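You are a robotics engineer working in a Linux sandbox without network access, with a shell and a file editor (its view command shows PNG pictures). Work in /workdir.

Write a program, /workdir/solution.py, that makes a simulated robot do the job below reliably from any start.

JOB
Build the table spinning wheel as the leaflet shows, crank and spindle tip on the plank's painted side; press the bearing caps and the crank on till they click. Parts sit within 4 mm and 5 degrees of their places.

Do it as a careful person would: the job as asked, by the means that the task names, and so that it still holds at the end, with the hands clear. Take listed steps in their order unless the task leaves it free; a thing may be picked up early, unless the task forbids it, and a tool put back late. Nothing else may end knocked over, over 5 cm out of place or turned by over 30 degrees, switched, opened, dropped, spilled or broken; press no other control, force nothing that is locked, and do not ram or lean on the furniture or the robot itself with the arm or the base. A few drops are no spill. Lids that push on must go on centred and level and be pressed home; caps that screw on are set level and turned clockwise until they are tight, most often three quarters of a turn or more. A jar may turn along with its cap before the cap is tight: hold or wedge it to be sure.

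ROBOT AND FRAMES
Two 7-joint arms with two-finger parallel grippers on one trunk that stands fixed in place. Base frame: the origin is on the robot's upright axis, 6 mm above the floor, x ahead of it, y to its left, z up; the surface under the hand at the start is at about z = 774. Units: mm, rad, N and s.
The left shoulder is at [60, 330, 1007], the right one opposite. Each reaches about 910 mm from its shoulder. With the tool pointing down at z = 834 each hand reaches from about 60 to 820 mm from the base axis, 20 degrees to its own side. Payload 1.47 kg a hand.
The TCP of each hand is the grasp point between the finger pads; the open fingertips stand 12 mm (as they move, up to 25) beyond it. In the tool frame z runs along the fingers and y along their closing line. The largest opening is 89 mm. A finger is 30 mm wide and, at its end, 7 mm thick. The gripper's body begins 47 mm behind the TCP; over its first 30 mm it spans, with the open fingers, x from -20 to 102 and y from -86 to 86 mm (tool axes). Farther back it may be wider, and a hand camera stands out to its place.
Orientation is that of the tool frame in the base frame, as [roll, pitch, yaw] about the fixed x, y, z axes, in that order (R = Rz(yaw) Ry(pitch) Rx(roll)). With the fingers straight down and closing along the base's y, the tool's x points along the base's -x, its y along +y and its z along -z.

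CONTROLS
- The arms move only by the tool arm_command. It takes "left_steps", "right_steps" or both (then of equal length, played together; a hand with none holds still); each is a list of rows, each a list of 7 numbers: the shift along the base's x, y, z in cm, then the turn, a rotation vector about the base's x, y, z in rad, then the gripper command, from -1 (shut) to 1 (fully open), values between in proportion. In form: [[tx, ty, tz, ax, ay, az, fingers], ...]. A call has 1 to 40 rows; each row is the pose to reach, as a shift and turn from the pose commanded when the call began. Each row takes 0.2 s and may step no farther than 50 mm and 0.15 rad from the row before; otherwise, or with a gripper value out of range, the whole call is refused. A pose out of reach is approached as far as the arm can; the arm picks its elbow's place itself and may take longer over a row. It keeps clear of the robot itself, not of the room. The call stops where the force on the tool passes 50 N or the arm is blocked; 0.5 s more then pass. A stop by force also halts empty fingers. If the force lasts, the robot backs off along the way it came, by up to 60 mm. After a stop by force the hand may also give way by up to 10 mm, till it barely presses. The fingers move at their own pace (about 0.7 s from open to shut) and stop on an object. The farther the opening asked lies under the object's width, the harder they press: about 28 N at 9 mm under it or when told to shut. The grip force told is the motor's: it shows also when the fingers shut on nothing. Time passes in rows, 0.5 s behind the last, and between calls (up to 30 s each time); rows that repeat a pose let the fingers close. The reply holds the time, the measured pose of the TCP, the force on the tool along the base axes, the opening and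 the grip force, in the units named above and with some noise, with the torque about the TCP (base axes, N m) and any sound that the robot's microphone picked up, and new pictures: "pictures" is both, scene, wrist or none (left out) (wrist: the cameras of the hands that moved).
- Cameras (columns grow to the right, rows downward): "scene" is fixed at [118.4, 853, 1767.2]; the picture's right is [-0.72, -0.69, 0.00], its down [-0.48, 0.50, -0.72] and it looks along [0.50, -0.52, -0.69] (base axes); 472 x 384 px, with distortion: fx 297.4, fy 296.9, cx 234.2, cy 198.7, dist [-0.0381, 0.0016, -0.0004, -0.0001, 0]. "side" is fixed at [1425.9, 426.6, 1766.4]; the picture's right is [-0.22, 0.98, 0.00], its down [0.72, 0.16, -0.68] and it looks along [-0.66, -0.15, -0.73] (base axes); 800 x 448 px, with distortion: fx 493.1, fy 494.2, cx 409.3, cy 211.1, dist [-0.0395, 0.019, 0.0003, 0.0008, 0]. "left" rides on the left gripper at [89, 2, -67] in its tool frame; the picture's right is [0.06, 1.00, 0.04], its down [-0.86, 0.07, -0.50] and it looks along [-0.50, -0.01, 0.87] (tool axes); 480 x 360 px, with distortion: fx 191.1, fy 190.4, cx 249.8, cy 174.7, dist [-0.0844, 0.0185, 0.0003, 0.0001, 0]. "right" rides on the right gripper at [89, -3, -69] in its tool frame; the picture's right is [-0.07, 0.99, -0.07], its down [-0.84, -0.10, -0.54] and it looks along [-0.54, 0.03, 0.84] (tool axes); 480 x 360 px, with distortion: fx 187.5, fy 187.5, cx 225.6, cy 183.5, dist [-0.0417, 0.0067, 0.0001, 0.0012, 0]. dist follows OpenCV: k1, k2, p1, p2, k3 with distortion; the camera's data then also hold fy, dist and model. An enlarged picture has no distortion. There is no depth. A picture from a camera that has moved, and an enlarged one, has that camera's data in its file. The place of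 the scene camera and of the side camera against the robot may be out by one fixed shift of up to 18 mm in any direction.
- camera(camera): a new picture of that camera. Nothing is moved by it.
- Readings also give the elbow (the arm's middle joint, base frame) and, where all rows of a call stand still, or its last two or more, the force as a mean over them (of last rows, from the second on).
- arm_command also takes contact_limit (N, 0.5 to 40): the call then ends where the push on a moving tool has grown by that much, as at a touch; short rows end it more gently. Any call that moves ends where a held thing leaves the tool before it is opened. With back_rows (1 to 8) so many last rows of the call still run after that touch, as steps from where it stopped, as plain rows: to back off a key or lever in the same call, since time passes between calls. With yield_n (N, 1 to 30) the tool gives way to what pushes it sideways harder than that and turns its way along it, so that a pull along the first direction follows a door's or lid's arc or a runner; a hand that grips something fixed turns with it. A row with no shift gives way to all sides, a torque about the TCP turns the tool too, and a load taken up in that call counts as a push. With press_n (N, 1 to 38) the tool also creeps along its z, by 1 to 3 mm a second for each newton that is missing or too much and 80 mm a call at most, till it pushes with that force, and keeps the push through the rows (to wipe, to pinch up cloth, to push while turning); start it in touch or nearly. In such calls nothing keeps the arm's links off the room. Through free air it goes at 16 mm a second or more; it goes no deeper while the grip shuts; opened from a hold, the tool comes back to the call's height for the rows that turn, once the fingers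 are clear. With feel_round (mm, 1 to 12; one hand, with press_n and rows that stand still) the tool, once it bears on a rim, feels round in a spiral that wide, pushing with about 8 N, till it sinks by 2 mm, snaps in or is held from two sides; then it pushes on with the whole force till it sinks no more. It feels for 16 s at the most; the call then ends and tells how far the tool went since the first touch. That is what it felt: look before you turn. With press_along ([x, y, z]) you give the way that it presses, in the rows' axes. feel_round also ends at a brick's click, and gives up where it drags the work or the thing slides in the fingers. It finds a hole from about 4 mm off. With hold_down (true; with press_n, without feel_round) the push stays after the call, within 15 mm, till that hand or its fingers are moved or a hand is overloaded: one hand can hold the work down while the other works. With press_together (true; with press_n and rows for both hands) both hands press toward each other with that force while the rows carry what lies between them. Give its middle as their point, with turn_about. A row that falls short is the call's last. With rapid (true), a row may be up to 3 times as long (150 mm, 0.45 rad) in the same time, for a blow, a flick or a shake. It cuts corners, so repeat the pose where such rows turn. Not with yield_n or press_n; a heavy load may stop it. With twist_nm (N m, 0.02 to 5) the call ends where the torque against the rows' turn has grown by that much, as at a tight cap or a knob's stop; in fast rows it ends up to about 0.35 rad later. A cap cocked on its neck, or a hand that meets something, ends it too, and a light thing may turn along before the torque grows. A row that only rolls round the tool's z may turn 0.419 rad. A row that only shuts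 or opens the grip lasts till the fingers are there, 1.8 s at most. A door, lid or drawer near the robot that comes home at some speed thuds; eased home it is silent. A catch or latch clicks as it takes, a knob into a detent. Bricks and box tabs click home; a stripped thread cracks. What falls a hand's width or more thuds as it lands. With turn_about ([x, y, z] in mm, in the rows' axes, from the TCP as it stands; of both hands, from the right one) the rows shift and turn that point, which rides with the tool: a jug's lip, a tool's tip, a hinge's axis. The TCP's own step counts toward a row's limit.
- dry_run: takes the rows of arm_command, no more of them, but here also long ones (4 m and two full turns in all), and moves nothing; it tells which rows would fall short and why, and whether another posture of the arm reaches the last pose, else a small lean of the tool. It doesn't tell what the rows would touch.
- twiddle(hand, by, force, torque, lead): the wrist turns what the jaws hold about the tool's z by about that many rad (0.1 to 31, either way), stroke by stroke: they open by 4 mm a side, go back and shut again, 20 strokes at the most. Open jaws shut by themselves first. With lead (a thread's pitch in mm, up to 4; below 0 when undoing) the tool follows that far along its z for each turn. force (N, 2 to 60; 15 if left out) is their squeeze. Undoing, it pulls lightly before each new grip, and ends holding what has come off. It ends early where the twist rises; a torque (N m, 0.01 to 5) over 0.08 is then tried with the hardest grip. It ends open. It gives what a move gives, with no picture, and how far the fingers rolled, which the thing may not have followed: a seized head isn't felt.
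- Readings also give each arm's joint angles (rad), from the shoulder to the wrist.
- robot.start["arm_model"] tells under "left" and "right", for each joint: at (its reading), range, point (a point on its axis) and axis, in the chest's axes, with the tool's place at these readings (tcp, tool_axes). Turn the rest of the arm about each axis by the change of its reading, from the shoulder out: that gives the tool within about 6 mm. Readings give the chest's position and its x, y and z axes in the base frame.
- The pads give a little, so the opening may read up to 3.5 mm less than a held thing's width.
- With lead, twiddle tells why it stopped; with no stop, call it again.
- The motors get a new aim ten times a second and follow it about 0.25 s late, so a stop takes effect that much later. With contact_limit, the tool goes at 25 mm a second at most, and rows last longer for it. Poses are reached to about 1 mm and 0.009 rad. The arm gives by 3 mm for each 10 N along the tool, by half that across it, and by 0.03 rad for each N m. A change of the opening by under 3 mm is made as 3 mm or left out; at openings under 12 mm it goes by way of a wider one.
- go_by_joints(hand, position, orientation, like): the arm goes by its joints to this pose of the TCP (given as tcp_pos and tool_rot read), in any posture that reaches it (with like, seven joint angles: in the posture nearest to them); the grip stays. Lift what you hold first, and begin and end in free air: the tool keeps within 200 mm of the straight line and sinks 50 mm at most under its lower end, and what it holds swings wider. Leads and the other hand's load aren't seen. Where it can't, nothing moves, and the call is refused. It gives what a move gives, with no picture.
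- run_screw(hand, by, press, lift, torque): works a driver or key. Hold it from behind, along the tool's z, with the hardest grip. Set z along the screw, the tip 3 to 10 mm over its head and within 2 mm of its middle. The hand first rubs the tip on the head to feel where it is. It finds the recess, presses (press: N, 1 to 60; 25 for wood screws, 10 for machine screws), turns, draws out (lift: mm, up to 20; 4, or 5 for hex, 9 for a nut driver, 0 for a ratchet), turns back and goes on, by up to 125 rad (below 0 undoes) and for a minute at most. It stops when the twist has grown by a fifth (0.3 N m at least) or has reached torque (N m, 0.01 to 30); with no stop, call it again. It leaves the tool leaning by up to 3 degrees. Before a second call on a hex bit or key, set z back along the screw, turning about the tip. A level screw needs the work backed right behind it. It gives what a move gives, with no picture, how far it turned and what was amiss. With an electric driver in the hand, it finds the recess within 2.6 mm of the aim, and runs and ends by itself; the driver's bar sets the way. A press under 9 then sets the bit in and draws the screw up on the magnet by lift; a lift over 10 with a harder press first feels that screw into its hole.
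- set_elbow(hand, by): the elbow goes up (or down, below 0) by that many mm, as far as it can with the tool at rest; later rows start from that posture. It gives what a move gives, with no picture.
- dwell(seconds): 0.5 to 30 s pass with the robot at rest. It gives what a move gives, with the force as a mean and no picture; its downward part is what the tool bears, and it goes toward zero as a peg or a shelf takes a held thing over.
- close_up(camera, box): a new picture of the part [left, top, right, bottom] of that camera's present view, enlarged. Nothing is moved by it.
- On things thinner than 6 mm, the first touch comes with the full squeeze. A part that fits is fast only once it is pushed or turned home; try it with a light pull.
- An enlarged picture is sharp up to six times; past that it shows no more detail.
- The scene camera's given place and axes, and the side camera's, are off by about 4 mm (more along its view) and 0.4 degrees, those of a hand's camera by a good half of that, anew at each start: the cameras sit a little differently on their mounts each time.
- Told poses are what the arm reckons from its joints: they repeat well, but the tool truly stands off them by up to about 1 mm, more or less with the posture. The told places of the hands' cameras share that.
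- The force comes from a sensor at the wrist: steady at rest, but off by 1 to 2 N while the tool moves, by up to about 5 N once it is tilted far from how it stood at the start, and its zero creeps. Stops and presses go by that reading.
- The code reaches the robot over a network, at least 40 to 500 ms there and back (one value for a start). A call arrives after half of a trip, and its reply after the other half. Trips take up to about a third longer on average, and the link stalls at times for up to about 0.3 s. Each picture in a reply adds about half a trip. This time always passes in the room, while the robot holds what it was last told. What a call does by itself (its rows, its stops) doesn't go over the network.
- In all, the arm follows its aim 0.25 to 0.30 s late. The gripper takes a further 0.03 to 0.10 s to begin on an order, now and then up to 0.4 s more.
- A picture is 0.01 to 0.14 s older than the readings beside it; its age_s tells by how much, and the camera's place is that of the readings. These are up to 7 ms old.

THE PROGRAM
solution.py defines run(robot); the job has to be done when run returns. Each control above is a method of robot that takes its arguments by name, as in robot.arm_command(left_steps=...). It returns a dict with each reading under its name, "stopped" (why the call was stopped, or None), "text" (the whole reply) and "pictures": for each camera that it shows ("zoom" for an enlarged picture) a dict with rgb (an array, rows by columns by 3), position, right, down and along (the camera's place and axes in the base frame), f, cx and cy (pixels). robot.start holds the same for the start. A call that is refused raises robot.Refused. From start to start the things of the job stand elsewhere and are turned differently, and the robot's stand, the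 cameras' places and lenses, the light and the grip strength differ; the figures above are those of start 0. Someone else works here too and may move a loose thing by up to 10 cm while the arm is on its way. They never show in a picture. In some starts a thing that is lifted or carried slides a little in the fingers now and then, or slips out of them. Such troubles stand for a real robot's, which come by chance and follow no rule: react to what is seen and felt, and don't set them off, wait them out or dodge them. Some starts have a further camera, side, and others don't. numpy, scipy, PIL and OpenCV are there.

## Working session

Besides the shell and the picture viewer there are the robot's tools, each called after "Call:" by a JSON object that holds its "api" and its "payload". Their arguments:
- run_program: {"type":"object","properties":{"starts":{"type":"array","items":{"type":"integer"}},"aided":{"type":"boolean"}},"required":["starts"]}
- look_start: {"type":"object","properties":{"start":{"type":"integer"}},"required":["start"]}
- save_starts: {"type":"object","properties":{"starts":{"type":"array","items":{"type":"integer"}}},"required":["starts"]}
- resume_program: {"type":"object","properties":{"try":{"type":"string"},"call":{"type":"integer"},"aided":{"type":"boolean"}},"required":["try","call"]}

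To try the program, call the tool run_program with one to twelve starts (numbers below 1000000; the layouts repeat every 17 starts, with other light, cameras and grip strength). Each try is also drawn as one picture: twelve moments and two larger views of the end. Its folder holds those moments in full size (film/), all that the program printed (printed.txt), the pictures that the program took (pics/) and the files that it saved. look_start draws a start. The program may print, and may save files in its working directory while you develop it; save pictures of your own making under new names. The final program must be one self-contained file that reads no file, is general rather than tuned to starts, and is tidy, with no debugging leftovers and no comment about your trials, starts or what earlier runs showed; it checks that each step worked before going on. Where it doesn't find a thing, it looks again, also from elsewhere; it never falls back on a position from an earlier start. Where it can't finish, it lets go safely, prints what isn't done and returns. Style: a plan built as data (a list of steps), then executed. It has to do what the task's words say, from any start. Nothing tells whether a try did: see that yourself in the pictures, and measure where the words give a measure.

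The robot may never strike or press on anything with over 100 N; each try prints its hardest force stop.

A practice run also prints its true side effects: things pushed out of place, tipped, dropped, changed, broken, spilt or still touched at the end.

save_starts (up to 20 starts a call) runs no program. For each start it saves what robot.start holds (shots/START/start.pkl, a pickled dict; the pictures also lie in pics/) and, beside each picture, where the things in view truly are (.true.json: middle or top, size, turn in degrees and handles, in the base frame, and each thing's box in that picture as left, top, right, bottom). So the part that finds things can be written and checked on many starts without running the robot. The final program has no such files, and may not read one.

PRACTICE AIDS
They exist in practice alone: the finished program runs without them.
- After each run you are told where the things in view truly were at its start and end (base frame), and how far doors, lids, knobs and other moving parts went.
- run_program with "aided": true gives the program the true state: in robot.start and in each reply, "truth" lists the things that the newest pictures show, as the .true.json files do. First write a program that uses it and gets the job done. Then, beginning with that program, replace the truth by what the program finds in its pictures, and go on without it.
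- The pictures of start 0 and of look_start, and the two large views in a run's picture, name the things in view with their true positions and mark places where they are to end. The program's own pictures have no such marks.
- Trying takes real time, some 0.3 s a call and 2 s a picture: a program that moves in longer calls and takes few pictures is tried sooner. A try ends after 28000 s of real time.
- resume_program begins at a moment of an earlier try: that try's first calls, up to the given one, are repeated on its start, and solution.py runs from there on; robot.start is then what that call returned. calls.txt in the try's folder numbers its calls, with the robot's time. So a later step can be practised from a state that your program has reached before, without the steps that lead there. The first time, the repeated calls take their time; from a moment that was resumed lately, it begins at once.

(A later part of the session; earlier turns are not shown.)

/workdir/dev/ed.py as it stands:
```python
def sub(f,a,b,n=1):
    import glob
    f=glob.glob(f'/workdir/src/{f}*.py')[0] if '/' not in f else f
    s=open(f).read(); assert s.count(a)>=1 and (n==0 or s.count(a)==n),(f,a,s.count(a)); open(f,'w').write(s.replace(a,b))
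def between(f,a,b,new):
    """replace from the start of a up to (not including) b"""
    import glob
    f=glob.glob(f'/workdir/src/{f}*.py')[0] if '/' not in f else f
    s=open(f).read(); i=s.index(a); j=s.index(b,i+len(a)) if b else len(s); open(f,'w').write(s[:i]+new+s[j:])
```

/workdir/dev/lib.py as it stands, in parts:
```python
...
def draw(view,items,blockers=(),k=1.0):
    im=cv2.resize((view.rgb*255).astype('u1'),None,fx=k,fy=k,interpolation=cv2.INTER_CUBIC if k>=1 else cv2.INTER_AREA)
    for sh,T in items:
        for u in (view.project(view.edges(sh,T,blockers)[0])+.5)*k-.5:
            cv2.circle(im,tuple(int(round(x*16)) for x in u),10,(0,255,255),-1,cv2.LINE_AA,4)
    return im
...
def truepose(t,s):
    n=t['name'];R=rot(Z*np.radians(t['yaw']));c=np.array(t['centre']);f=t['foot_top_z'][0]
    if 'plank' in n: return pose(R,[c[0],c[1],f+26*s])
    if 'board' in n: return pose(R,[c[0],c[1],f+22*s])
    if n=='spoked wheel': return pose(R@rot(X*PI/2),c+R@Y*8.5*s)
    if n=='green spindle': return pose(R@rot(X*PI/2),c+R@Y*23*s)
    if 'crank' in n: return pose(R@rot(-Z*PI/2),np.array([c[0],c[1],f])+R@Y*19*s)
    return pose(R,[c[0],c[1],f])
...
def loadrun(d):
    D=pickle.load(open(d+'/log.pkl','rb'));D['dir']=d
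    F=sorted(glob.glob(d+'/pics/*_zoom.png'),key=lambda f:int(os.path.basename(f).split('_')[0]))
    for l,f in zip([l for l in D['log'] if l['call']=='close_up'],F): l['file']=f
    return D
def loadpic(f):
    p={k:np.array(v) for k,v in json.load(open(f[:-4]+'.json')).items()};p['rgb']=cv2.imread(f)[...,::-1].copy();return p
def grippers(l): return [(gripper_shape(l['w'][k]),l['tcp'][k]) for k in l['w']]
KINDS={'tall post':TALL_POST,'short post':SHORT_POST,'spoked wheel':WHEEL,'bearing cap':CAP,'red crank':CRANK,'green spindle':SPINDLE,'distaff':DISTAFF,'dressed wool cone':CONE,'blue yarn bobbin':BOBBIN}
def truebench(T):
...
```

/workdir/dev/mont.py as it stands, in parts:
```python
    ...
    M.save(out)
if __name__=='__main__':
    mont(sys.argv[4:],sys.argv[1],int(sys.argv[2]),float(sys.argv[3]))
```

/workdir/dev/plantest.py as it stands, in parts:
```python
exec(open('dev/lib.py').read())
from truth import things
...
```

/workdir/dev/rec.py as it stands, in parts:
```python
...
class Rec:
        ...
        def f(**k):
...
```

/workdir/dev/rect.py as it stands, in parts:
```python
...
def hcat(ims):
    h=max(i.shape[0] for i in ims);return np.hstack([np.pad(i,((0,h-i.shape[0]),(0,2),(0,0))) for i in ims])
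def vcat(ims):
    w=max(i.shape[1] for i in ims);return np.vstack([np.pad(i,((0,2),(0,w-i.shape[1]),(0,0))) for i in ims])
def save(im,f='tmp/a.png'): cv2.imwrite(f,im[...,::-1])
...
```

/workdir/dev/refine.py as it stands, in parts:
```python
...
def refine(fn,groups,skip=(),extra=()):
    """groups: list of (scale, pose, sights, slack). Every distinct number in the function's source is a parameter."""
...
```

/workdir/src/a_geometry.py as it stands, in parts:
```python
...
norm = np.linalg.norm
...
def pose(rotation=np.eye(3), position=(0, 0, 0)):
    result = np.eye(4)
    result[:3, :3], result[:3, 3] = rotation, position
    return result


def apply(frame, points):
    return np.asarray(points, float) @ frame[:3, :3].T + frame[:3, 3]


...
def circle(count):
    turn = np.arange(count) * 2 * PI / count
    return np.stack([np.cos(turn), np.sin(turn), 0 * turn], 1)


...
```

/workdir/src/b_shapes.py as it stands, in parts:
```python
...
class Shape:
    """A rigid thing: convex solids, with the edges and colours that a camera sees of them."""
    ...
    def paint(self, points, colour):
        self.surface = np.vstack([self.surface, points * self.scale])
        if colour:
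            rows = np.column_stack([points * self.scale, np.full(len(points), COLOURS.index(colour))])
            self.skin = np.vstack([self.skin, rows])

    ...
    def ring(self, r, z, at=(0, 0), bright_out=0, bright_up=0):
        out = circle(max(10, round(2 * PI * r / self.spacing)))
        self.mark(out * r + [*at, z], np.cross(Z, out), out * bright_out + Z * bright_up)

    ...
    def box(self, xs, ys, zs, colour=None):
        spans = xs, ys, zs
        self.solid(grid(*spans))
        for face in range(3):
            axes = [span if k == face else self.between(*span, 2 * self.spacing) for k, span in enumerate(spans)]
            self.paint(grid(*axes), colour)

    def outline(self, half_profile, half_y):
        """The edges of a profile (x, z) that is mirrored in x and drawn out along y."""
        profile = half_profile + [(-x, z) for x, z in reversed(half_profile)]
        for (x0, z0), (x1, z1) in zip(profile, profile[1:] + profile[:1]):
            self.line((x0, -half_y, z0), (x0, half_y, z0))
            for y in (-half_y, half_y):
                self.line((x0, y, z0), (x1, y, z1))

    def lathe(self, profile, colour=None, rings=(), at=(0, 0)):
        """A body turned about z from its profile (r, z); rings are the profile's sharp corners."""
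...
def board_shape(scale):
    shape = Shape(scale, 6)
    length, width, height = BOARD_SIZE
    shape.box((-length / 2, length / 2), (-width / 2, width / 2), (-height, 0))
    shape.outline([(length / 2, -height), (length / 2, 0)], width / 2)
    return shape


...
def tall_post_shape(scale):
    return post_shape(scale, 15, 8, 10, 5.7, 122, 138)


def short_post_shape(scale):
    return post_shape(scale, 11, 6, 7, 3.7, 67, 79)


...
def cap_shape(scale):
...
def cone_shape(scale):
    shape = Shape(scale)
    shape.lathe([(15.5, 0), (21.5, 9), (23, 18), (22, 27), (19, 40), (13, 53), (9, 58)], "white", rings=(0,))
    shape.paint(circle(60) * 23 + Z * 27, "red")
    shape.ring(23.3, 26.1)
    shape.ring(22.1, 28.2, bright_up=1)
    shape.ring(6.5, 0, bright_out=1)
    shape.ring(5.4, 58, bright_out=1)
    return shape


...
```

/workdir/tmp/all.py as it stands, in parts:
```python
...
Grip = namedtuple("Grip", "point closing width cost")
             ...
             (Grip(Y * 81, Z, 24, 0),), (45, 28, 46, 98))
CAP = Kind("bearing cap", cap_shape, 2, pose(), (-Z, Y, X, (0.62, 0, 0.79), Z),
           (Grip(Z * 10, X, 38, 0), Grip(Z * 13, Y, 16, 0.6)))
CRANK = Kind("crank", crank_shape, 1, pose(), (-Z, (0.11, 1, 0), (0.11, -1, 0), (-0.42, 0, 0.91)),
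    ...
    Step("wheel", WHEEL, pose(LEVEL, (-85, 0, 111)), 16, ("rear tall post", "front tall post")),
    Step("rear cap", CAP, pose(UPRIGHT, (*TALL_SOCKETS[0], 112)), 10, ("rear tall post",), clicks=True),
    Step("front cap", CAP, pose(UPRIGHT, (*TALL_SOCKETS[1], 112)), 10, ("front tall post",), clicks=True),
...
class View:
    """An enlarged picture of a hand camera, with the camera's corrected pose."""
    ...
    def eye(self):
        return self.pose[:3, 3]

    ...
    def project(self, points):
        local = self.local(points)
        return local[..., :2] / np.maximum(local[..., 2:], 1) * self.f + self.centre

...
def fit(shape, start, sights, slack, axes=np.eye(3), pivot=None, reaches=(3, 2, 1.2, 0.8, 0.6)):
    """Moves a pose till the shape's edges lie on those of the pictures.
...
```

Call:
{"api": "run_program", "payload": {"starts": [5,13,15], "aided": true}}

```text
start 5: the program ran to its end; ended at 102 s after 50 calls; force stops 0; side effects: none; picture: runs/009_start5/film.png
truly, at the start (base frame, mm): spinning wheel plank middle [525.0, 22.0, 816.0], turned -21.0 degrees; tall post middle [553.0, 473.0, 856.0], turned 99.0 degrees; short post middle [525.0, -226.0, 828.0], turned -177.0 degrees; tall post middle [568.0, 378.0, 856.0], turned 99.0 degrees; short post middle [529.0, -293.0, 827.0], turned -88.0 degrees; spoked wheel middle [655.0, 441.0, 895.0], turned -81.0 degrees; green spindle middle [676.0, -363.0, 828.0], turned -87.0 degrees; distaff middle [718.0, -220.0, 869.0], turned 151.0 degrees; dressed wool cone middle [644.0, -277.0, 834.0], turned 2.0 degrees; blue yarn bobbin middle [590.0, -244.0, 828.0], turned 111.0 degrees; bearing cap middle [485.0, 441.0, 818.0], turned 33.0 degrees; bearing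 cap middle [488.0, 364.0, 818.0], turned 123.0 degrees; red crank middle [524.0, -380.0, 825.0], turned -93.0 degrees; spindle parts board middle [625.0, -293.0, 809.0], turned -87.0 degrees
truly, at the end (base frame, mm): spinning wheel plank middle [525.0, 22.0, 816.0], turned -21.0 degrees; tall post middle [553.0, 473.0, 856.0], turned 99.0 degrees; short post middle [525.0, -226.0, 828.0], turned -177.0 degrees; tall post middle [568.0, 378.0, 856.0], turned 99.0 degrees; short post middle [529.0, -293.0, 827.0], turned -88.0 degrees; spoked wheel middle [655.0, 441.0, 895.0], turned -81.0 degrees; green spindle middle [676.0, -363.0, 828.0], turned -87.0 degrees; distaff middle [718.0, -220.0, 869.0], turned 151.0 degrees; dressed wool cone middle [644.0, -277.0, 834.0], turned 2.0 degrees; blue yarn bobbin middle [590.0, -244.0, 828.0], turned 111.0 degrees; bearing cap middle [485.0, 441.0, 818.0], turned 33.0 degrees; bearing cap middle [488.0, 364.0, 818.0], turned 123.0 degrees; red crank middle [524.0, -380.0, 825.0], turned -93.0 degrees; wheel parts board middle [598.0, 432.0, 842.0], turned -81.0 degrees; rock candy stick middle [799.0, 324.0, 793.0], turned -105.0 degrees

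start 13: the program ran to its end; ended at 125 s after 50 calls; force stops 0; side effects: none; picture: runs/009_start13/film.png
truly, at the start (base frame, mm): spinning wheel plank middle [524.0, 12.0, 813.0], turned 22.0 degrees; tall post middle [650.0, 389.0, 852.0], turned 104.0 degrees; short post middle [557.0, -269.0, 824.0], turned 5.0 degrees; tall post middle [673.0, 296.0, 852.0], turned 104.0 degrees; short post middle [563.0, -335.0, 824.0], turned 95.0 degrees; spoked wheel middle [754.0, 365.0, 891.0], turned -76.0 degrees; green spindle middle [711.0, -398.0, 825.0], turned -85.0 degrees; distaff middle [747.0, -257.0, 865.0], turned -87.0 degrees; dressed wool cone middle [700.0, -347.0, 830.0], turned 72.0 degrees; blue yarn bobbin middle [646.0, -290.0, 825.0], turned 19.0 degrees; bearing cap middle [586.0, 355.0, 815.0], turned -31.0 degrees; bearing cap middle [613.0, 265.0, 815.0], turned 171.0 degrees; red crank middle [556.0, -414.0, 822.0], turned 12.0 degrees; spindle parts board middle [658.0, -331.0, 806.0], turned -85.0 degrees
truly, at the end (base frame, mm): spinning wheel plank middle [524.0, 12.0, 813.0], turned 22.0 degrees; tall post middle [650.0, 389.0, 852.0], turned 104.0 degrees; short post middle [557.0, -269.0, 824.0], turned 5.0 degrees; tall post middle [673.0, 296.0, 852.0], turned 104.0 degrees; short post middle [563.0, -335.0, 824.0], turned 95.0 degrees; spoked wheel middle [754.0, 365.0, 891.0], turned -76.0 degrees; green spindle middle [711.0, -398.0, 825.0], turned -85.0 degrees; distaff middle [747.0, -257.0, 865.0], turned -87.0 degrees; dressed wool cone middle [700.0, -347.0, 830.0], turned 72.0 degrees; blue yarn bobbin middle [646.0, -290.0, 825.0], turned 19.0 degrees; bearing cap middle [586.0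, 355.0, 815.0], turned -31.0 degrees; bearing cap middle [613.0, 265.0, 815.0], turned 171.0 degrees; red crank middle [556.0, -414.0, 822.0], turned 12.0 degrees; wheel parts board middle [699.0, 352.0, 839.0], turned -76.0 degrees

start 15: the program ran to its end; ended at 101 s after 50 calls; force stops 0; side effects: none; picture: runs/009_start15/film.png
truly, at the start (base frame, mm): spinning wheel plank middle [540.0, 121.0, 818.0], turned 140.0 degrees; tall post middle [649.0, -241.0, 858.0], turned -91.0 degrees; short post middle [678.0, 371.0, 829.0], turned 165.0 degrees; tall post middle [651.0, -145.0, 858.0], turned -91.0 degrees; short post middle [696.0, 436.0, 829.0], turned -106.0 degrees; spoked wheel middle [549.0, -216.0, 892.0], turned 92.0 degrees; green spindle middle [580.0, 548.0, 830.0], turned 74.0 degrees; distaff middle [495.0, 428.0, 871.0], turned -40.0 degrees; dressed wool cone middle [554.0, 491.0, 836.0], turned -51.0 degrees; blue yarn bobbin middle [580.0, 406.0, 830.0], turned -50.0 degrees; bearing cap middle [711.0, -228.0, 820.0], turned -104.0 degrees; bearing cap middle [717.0, -161.0, 820.0], turned 62.0 degrees; red crank middle [690.0, 521.0, 827.0], turned 49.0 degrees; wheel parts board middle [612.0, -192.0, 844.0], turned 89.0 degrees; spindle parts board middle [605.0, 467.0, 811.0], turned 74.0 degrees
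truly, at the end (base frame, mm): spinning wheel plank middle [540.0, 121.0, 818.0], turned 140.0 degrees; tall post middle [649.0, -241.0, 858.0], turned -91.0 degrees; short post middle [678.0, 371.0, 829.0], turned 165.0 degrees; tall post middle [651.0, -145.0, 858.0], turned -91.0 degrees; short post middle [696.0, 436.0, 829.0], turned -106.0 degrees; spoked wheel middle [549.0, -216.0, 892.0], turned 92.0 degrees; green spindle middle [580.0, 548.0, 830.0], turned 74.0 degrees; distaff middle [495.0, 428.0, 871.0], turned -40.0 degrees; dressed wool cone middle [554.0, 491.0, 836.0], turned -51.0 degrees; blue yarn bobbin middle [580.0, 406.0, 830.0], turned -50.0 degrees; bearing cap middle [711.0, -228.0, 820.0], turned -104.0 degrees; bearing cap middle [717.0, -161.0, 820.0], turned 62.0 degrees; red crank middle [690.0, 521.0, 827.0], turned 49.0 degrees; spindle parts board middle [605.0, 467.0, 811.0], turned 74.0 degrees; sugar loaf middle [872.0, 154.0, 901.0], turned 16.0 degrees
```

```bash
cd /workdir && for d in runs/009*; do cut -c1-300 $d/printed.txt | grep -v '^ *$'; done; cat > dev/chk_survey.py <<'E'
exec(open('dev/lib.py').read())
def alltruth(D,upto=10**9):
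    T={}
    for L in [D['start']['truth']]+[l['truth'] for l in D['log'][:upto] if l['truth']]:
        for t in L:
            if not any(k[0]==t['name'] and norm(np.subtract(k[1],t['centre']))<10 for k in T): T[t['name'],tuple(t['centre'])]=t
    return list(T.values())
if __name__=='__main__':
  for d in sys.argv[1:]:
    D=loadrun(d);N=D['note'][0];b=truebench(alltruth(D));o=[]
    for p in b.parts:
        c=[q for n,q in N['parts'] if n==p.kind.name]
        if not c: o.append(p.kind.name+' MISSING');continue
        e=min((apply(q,p.shape.middle)-p.middle for q in c),key=norm)
        if norm(e)>1.2:o.append(f'{p.kind.name} {e.round(1)}')
    print(d,(N['P']-b.plank.pose)[:3,3].round(1),'%.1f'%((N['s']-b.scale)*380),[np.round(f[:3,3],1).tolist() for f in N['fix'].values()],o)
E
python3 dev/chk_survey.py runs/009*
```

```text
12 parts 123.9
12 parts 100.4
12 parts 102.2
runs/009_start13 [0.2 1.  2.7] -0.6 [[1.6, 0.0, -7.5], [1.2, 1.2, -0.1]] ['tall post [ 0.4 -0.3  1.3]', 'short post [1.6 2.3 3. ]', 'tall post [-0.4  0.5  1.1]', 'short post [0.8 2.7 2.5]', 'spindle [-1.7  0.4  2.3]', 'distaff [ 1.1 -0.5  2.6]', 'wool cone [-0.   0.4  3. ]', 'bobbin [0.9 1.1 2.8]', 'bearing cap [-0.7  1.5 -0.3]', 'bearing cap [-0.5  0.5 -1.9]', 'crank [0.6 1.9 1.7]']
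runs/009_start15 [ 0.1 -0.2  0.6] -1.6 [[-0.7, -1.0, 0.4], [-0.9, -1.3, -0.3]] ['spindle [ 1.8 -0.6  0.4]', 'bearing cap [ 0.3 -0.9 -2.8]', 'crank [-143.1 -713.8    2.1]']
runs/009_start5 [-0.4 -0.5 -0.3] 0.4 [[0.6, -0.4, -4.3], [-0.2, -2.8, 1.3]] ['tall post [0.5 0.1 1.3]', 'short post [-0.2  3.3  3.5]', 'spindle [-0.6  1.1  0.6]', 'bearing cap [ 0.2 -0.2 -1.6]']
```

```bash
cd /workdir && rm -f tmp/a.png && cat >> dev/lib.py <<'E'
BYNAME={k.name:k for k in KINDS.values()}
def viewof(l,fix,bal=np.ones(3)): return View(loadpic(l['file']),fix[l['cam']],bal)
E
cat > tmp/t.py <<'E'
exec(open('dev/lib.py').read())
ims=[]
for st in(5,13):
    D=loadrun(f'runs/009_start{st}');N=D['note'][0];L=[l for l in D['log'] if l['call']=='close_up']
    for l in (L[-5:-3] if st==5 else [L[-5],L[-1]]):
        v=viewof(l,N['fix']);ims.append(draw(v,[(BYNAME[n].shape(N['s']),q) for n,q in N['parts']],k=1.6))
save(vcat([hcat(ims[:2]),hcat(ims[2:])]))
E
python3 tmp/t.py
```

```text
(no output)
```

View /workdir/tmp/a.png

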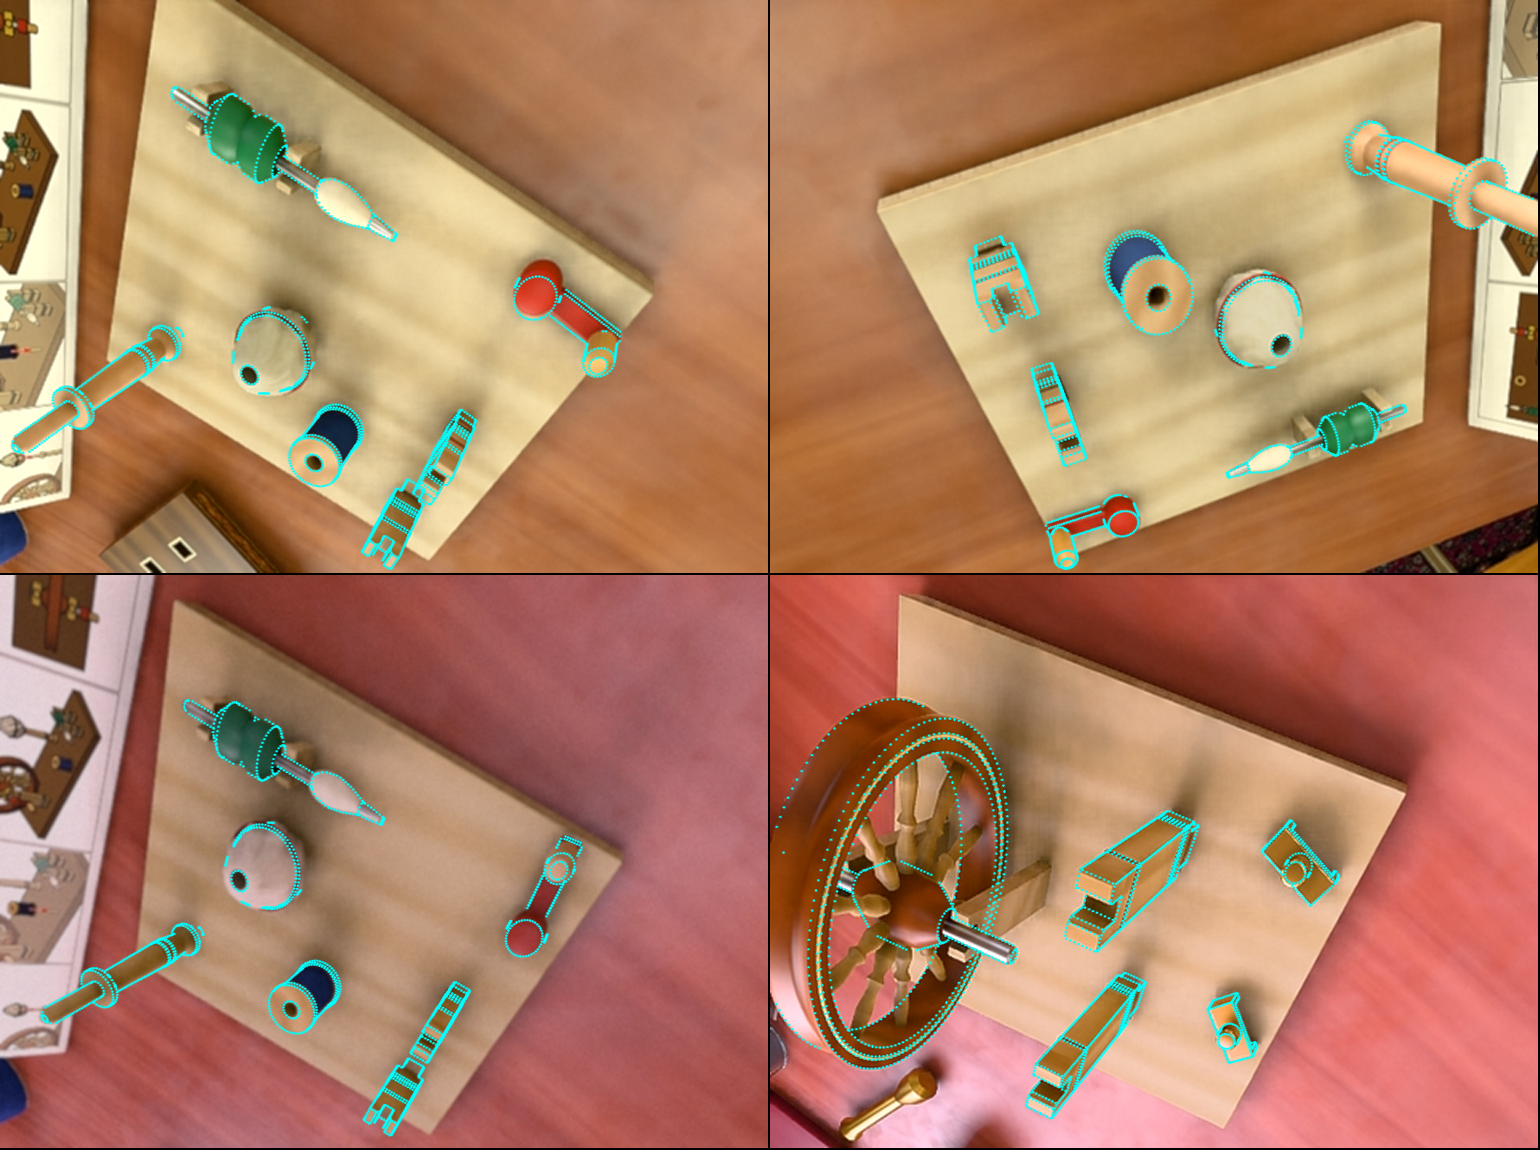

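```bash
cd /workdir && rm -f tmp/a.png && cat > tmp/t.py <<'E'
exec(open('dev/lib.py').read());exec(open('dev/refine.py').read())
D=loadrun('runs/008_start15');N=D['note'][0];s=N['s'];L=[l for l in D['log'] if l['call']=='close_up']
T={}
for t in D['start']['truth']: T.setdefault(t['name'],t)
ims=[]
for n in('short post','bearing cap','tall post','dressed wool cone','red crank','green spindle'):
    k=KINDS[n];sh=k.shape(s);P=truepose(T[n],s);top=N['P'][2,3]-4*s;P[2,3]=top+k.stored[2,3]*s
    B=[(board_shape(s),pose(np.eye(3),[*P[:2,3],top]))]
    S=[(viewof(l,N['fix']),grippers(l)+B) for l in L if l['tag']==n]
    f=fit(sh,P,S,(3,3,.02,.001,.001,.1));print(n,(f.pose-P)[:3,3],'%.2f'%f.support)
    refine(k.shape.__name__,[(s,f.pose,S,(3,3,.02,.001,.001,.1))],extra=('post_shape',) if 'post' in n else ())
    if n in('short post','bearing cap'):
        for v,b in S:
            c=v.project(apply(f.pose,sh.middle));x0,y0=int(max(0,c[0]-130)*1.6),int(max(0,c[1]-140)*1.6)
            ims+= [draw(v,it,b,k=1.6)[y0:y0+450,x0:x0+420] for it in([],[(sh,f.pose)])]
save(vcat([hcat(ims[:4]),hcat(ims[4:])]))
E
python3 tmp/t.py
```

```text
short post [ 0.46  1.16 -0.  ] 0.73
short_post_shape 2>1.87  28.2>28.28?  33.2>33.16?  15>15.14?  0.2>0.30  1.5>1.84  11>11.01  6>5.81  3.7>3.51  67>66.55?  79>78.40?
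bearing cap [-0.1   0.22 -0.  ] 0.64
cap_shape 19>19.13  8>7.83  10>11.52?  14>13.66?  15.7>15.66?  6.5>6.40  5>5.31  25>25.09?
tall post [ 0.97 -0.48 -0.  ] 0.56
tall_post_shape 0.3>0.49?  2>1.96?  15>14.80  0.2>0.16  1.5>2.42?  8>7.86  5.7>5.40?  122>121.74?  138>137.72?
dressed wool cone [-0.02  0.02  0.  ] 0.35
cone_shape 23>23.15?  22>21.84?  58>58.72?  23.3>23.57  26.1>27.55?  22.1>22.21  5.4>5.43
red crank [0.18 0.24 0.  ] 0.55
crank_shape 10.3>10.85?  11.5>11.20  10.1>10.46  19>17.51?  49>49.40?  6>5.74  7>7.10  0.3>0.84?  6.7>5.96?  4.5>4.48?  36>35.80?  4>3.95  40>39.92?  42>42.63
green spindle [1.69 0.32 0.  ] 0.56
spindle_shape 2>1.58?  41>41.95?  3>2.58  19>18.63  7>6.43?  13>12.82  12.9>13.11  10>10.30?  42>41.16?  3.5>3.25?  6.3>6.30?  7.7>7.72?  3.2>2.96?  72>71.27?  1.7>1.99?
```

View /workdir/tmp/a.png

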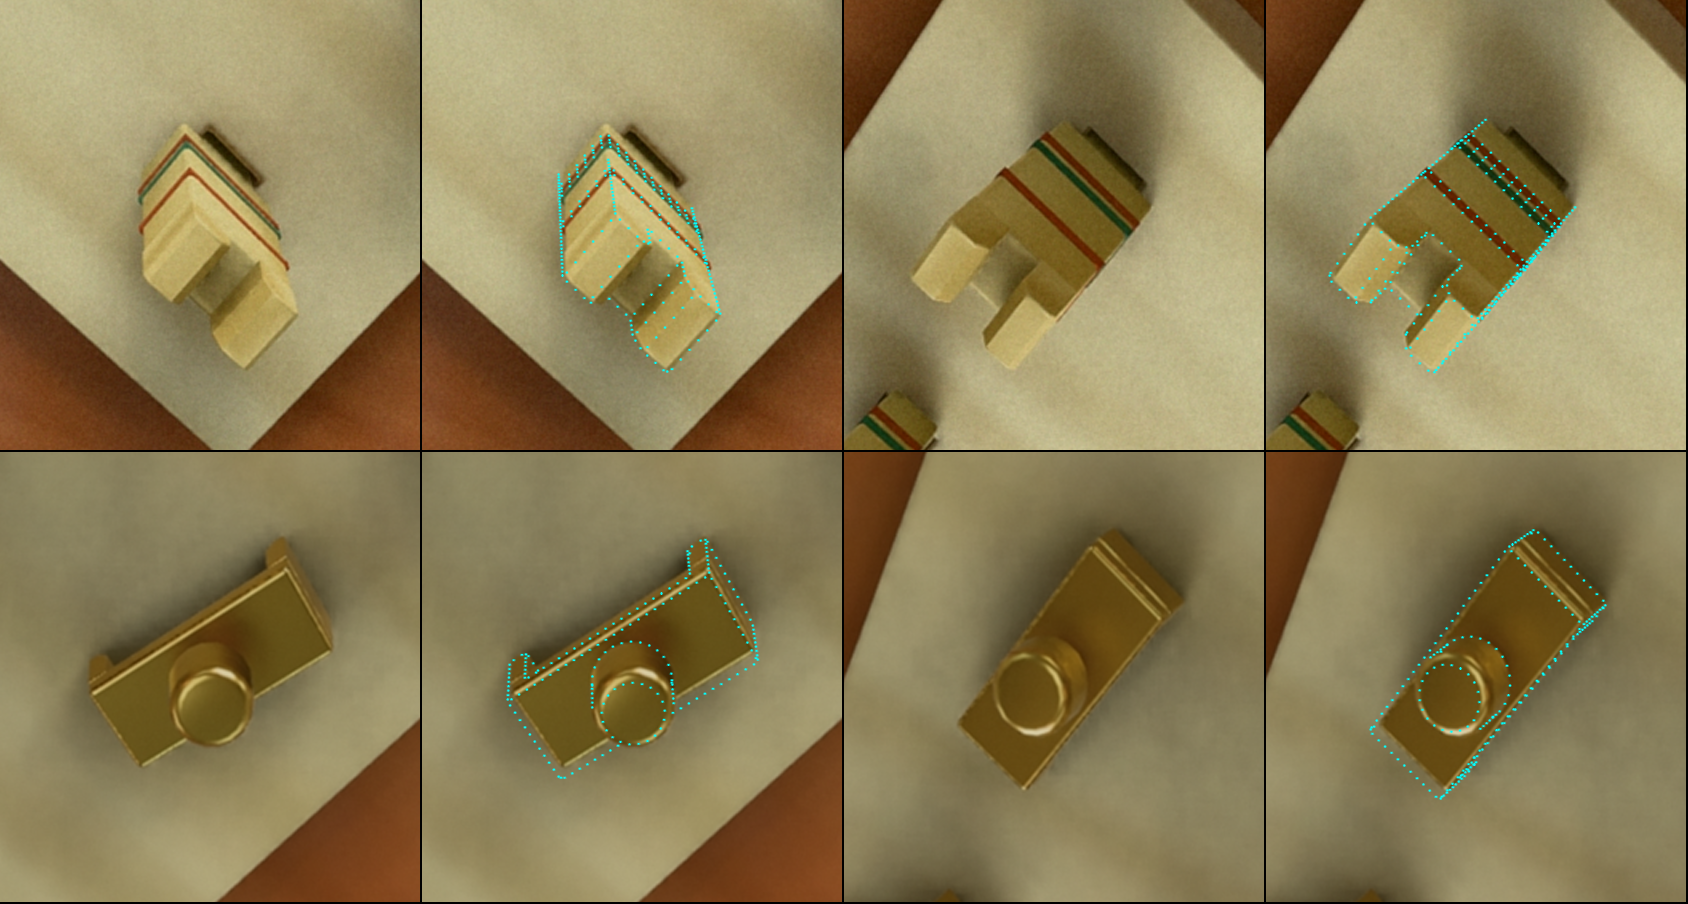

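```bash
cd /workdir && rm -f tmp/a.png && cat > tmp/e.py <<'E'
exec(open('dev/ed.py').read())
between('b_','def cap_shape','def crank_shape','''def cap_shape(scale):
    shape = Shape(scale, 1.5)
    shape.box((-18, 18), (-8, 8), (7, 11.5), "brass")
    for side in (-1, 1):
        shape.box((side * 15.7, side * 19), (-8, 8), (0, 9.5), "brass")
    shape.outline([(15.7, 7), (15.7, 0), (19, 0), (19, 9.5), (18, 11.5)], 8)
    shape.lathe([(6.5, 11.5), (6.5, 23.5), (5.2, 25)], "brass", rings=(0, 2))
    return shape


''')
E
python3 tmp/e.py; cat > tmp/t.py <<'E'
exec(open('dev/lib.py').read());exec(open('dev/refine.py').read())
D=loadrun('runs/008_start15');N=D['note'][0];s=N['s'];L=[l for l in D['log'] if l['call']=='close_up']
T={}
for t in D['start']['truth']: T.setdefault(t['name'],t)
ims=[]
for n in('bearing cap','dressed wool cone'):
    k=KINDS[n];sh=k.shape(s);P=truepose(T[n],s);top=N['P'][2,3]-4*s;P[2,3]=top+k.stored[2,3]*s
    S=[(viewof(l,N['fix']),grippers(l)) for l in L if l['tag']==n]
    f=fit(sh,P,S,(3,3,.02,.001,.001,.1));print(n,(f.pose-P)[:3,3],'%.2f'%f.support)
    refine(k.shape.__name__,[(s,f.pose,S,(3,3,.02,.001,.001,.1))])
    for v,b in S:
        c=v.project(apply(f.pose,sh.middle));x0,y0=int(max(0,c[0]-130)*1.6),int(max(0,c[1]-140)*1.6)
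        ims+= [draw(v,[(sh,f.pose)],b,k=1.6)[y0:y0+450,x0:x0+420]]
save(hcat(ims))
E
python3 tmp/t.py
```

```text
bearing cap [-0.    0.08 -0.  ] 0.75
cap_shape 18>18.30  8>7.82  7>7.05?  11.5>11.03?  15.7>15.60?  19>19.22  9.5>9.06?  6.5>6.66  5.2>5.37  25>24.90?
dressed wool cone [-0.02  0.02  0.  ] 0.35
cone_shape 23>23.15?  22>21.84?  58>58.72?  23.3>23.57  26.1>27.55?  22.1>22.21  5.4>5.43
```

View /workdir/tmp/a.png

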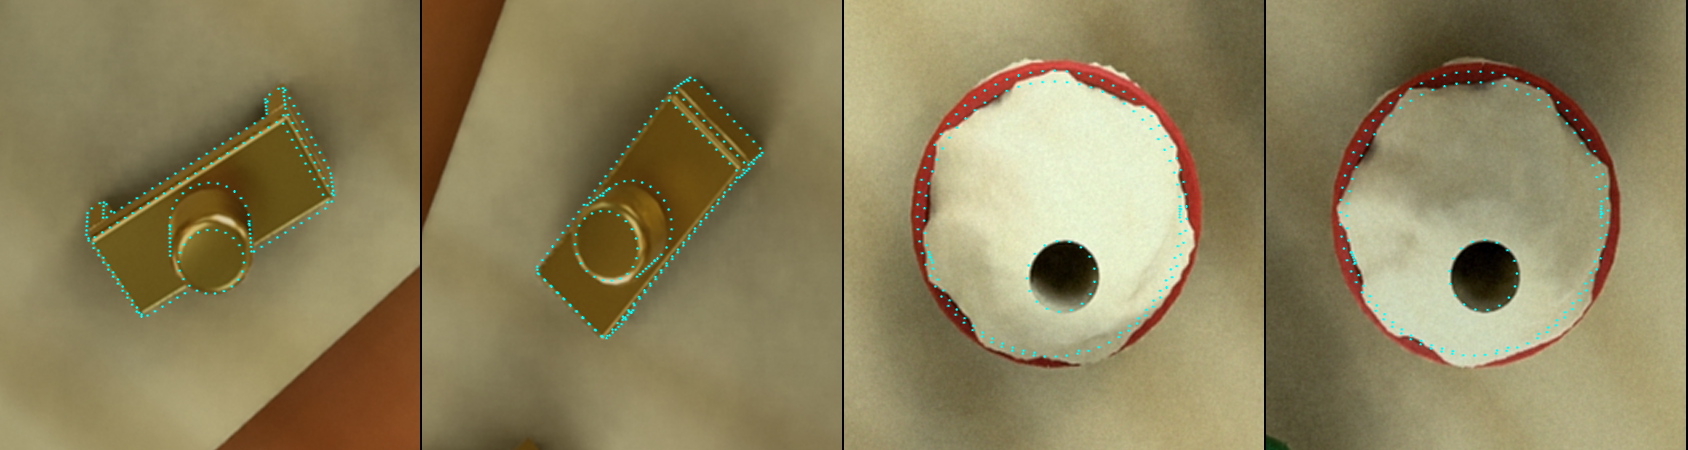

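```bash
cd /workdir && ls src && cat > tmp/e.py <<'E'
exec(open('dev/ed.py').read())
between('b_','def cap_shape','def crank_shape','''def cap_shape(scale):
    shape = Shape(scale, 1.5)
    shape.box((-18.3, 18.3), (-7.9, 7.9), (7, 11), "brass")
    for side in (-1, 1):
        shape.box((side * 15.6, side * 19.1), (-7.9, 7.9), (0, 9), "brass")
    shape.outline([(15.6, 7), (15.6, 0), (19.1, 0), (19.1, 9), (18.3, 11)], 7.9)
    shape.lathe([(6.7, 11), (6.7, 23.5), (5.3, 25)], "brass", rings=(0, 2))
    return shape


''')
sub('b_','''    shape.paint(circle(60) * 23 + Z * 27, "red")
    shape.ring(23.3, 26.1)
    shape.ring(22.1, 28.2, bright_up=1)
''','''    shape.paint(circle(60) * 23.6 + Z * 27, "red")
    shape.ring(24.4, 26.6)
''')
sub('b_','10, 5.7, 122','10, 5.5, 122')
sub('b_','7, 3.7, 67','7, 3.5, 67')
sub('c_','112)), 10','115)), 7',0)
sub('c_','(Grip(Z * 10, X, 38, 0), Grip(Z * 13, Y, 16, 0.6))','(Grip(Z * 8, X, 38, 0), Grip(Z * 11, Y, 16, 0.6))')
sub('c_','(0.62, 0, 0.79)','(0.73, 0, 0.68)')
E
python3 tmp/e.py; sed -i 's/^save(hcat.*//' tmp/t.py; python3 tmp/t.py; grep -n "def take_stock" -A28 src/k_scout.py | head -5; python3 - <<'E'
import pickle,re
D=pickle.load(open('/workdir/runs/009_start5/log.pkl','rb'))
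print([l['text'] for l in D['log'] if l['call']=='arm_command'][3])
E
```

```text
a_geometry.py
b_shapes.py
c_parts.py
d_vision.py
e_gripper.py
f_arm.py
g_finding.py
h_bench.py
i_planner.py
j_mover.py
k_scout.py
bearing cap [0.01 0.17 0.  ] 0.79
cap_shape 18.3>18.29  7.9>7.81  7>7.01?  11>10.93?  15.6>15.58?  19.1>19.24  9>8.97?  6.7>6.74  5.3>5.39  25>24.88?
dressed wool cone [ 0.06  0.19 -0.  ] 0.68
cone_shape 23>23.79?  22>21.57?  58>58.64?  24.4>24.54  26.6>26.53?  5.4>5.42
105:    def take_stock(self, arm, board):
106-        bench, sights = self.bench, []
107-        for aside in (-1.1, 1.1):
108-            self.look_down_on(arm, board.pose[:3, 3], 400, aside * arm.side)
109-            sights.append(self.sight(arm, np.vstack([board.corners, board.middle + Z * 170])))
clock: 22.1
left_tcp_pos: [471.0, 15.0, 1043.8]
left_tool_rot: [3.14, -0.4, -0.002]
left_ft_force: [-0.2, -0.2, 0.0]
left_moment: [0.04, -0.03, 0.01]
left_gripper_width: 88.7
left_finger_force: 0.0
left_joint angles: [0.414, -0.099, 0.323, 2.033, -0.295, 0.922, 0.885]
left_elbow: [72.0, 306.0, 1302.8]
right_tcp_pos: [469.7, -640.1, 1126.5]
right_tool_rot: [-3.136, 0.003, -0.597]
right_ft_force: [-0.1, -0.3, 0.1]
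right_moment: [0.05, -0.02, 0.0]
right_gripper_width: 88.7
right_finger_force: 0.2
right_joint angles: [-0.637, 0.161, -0.016, 1.386, 0.007, 1.599, -0.054]
right_elbow: [139.1, -388.9, 1288.1]
left joints allow a turn about the tool's z of: [3.84, -2.094]
chest position: [-0.1, -0.1, 1007.0]
chest axes: [[1.0, 0.0, 0.0], [0.0, 1.0, 0.0], [0.0, 0.0, 1.0]]
```

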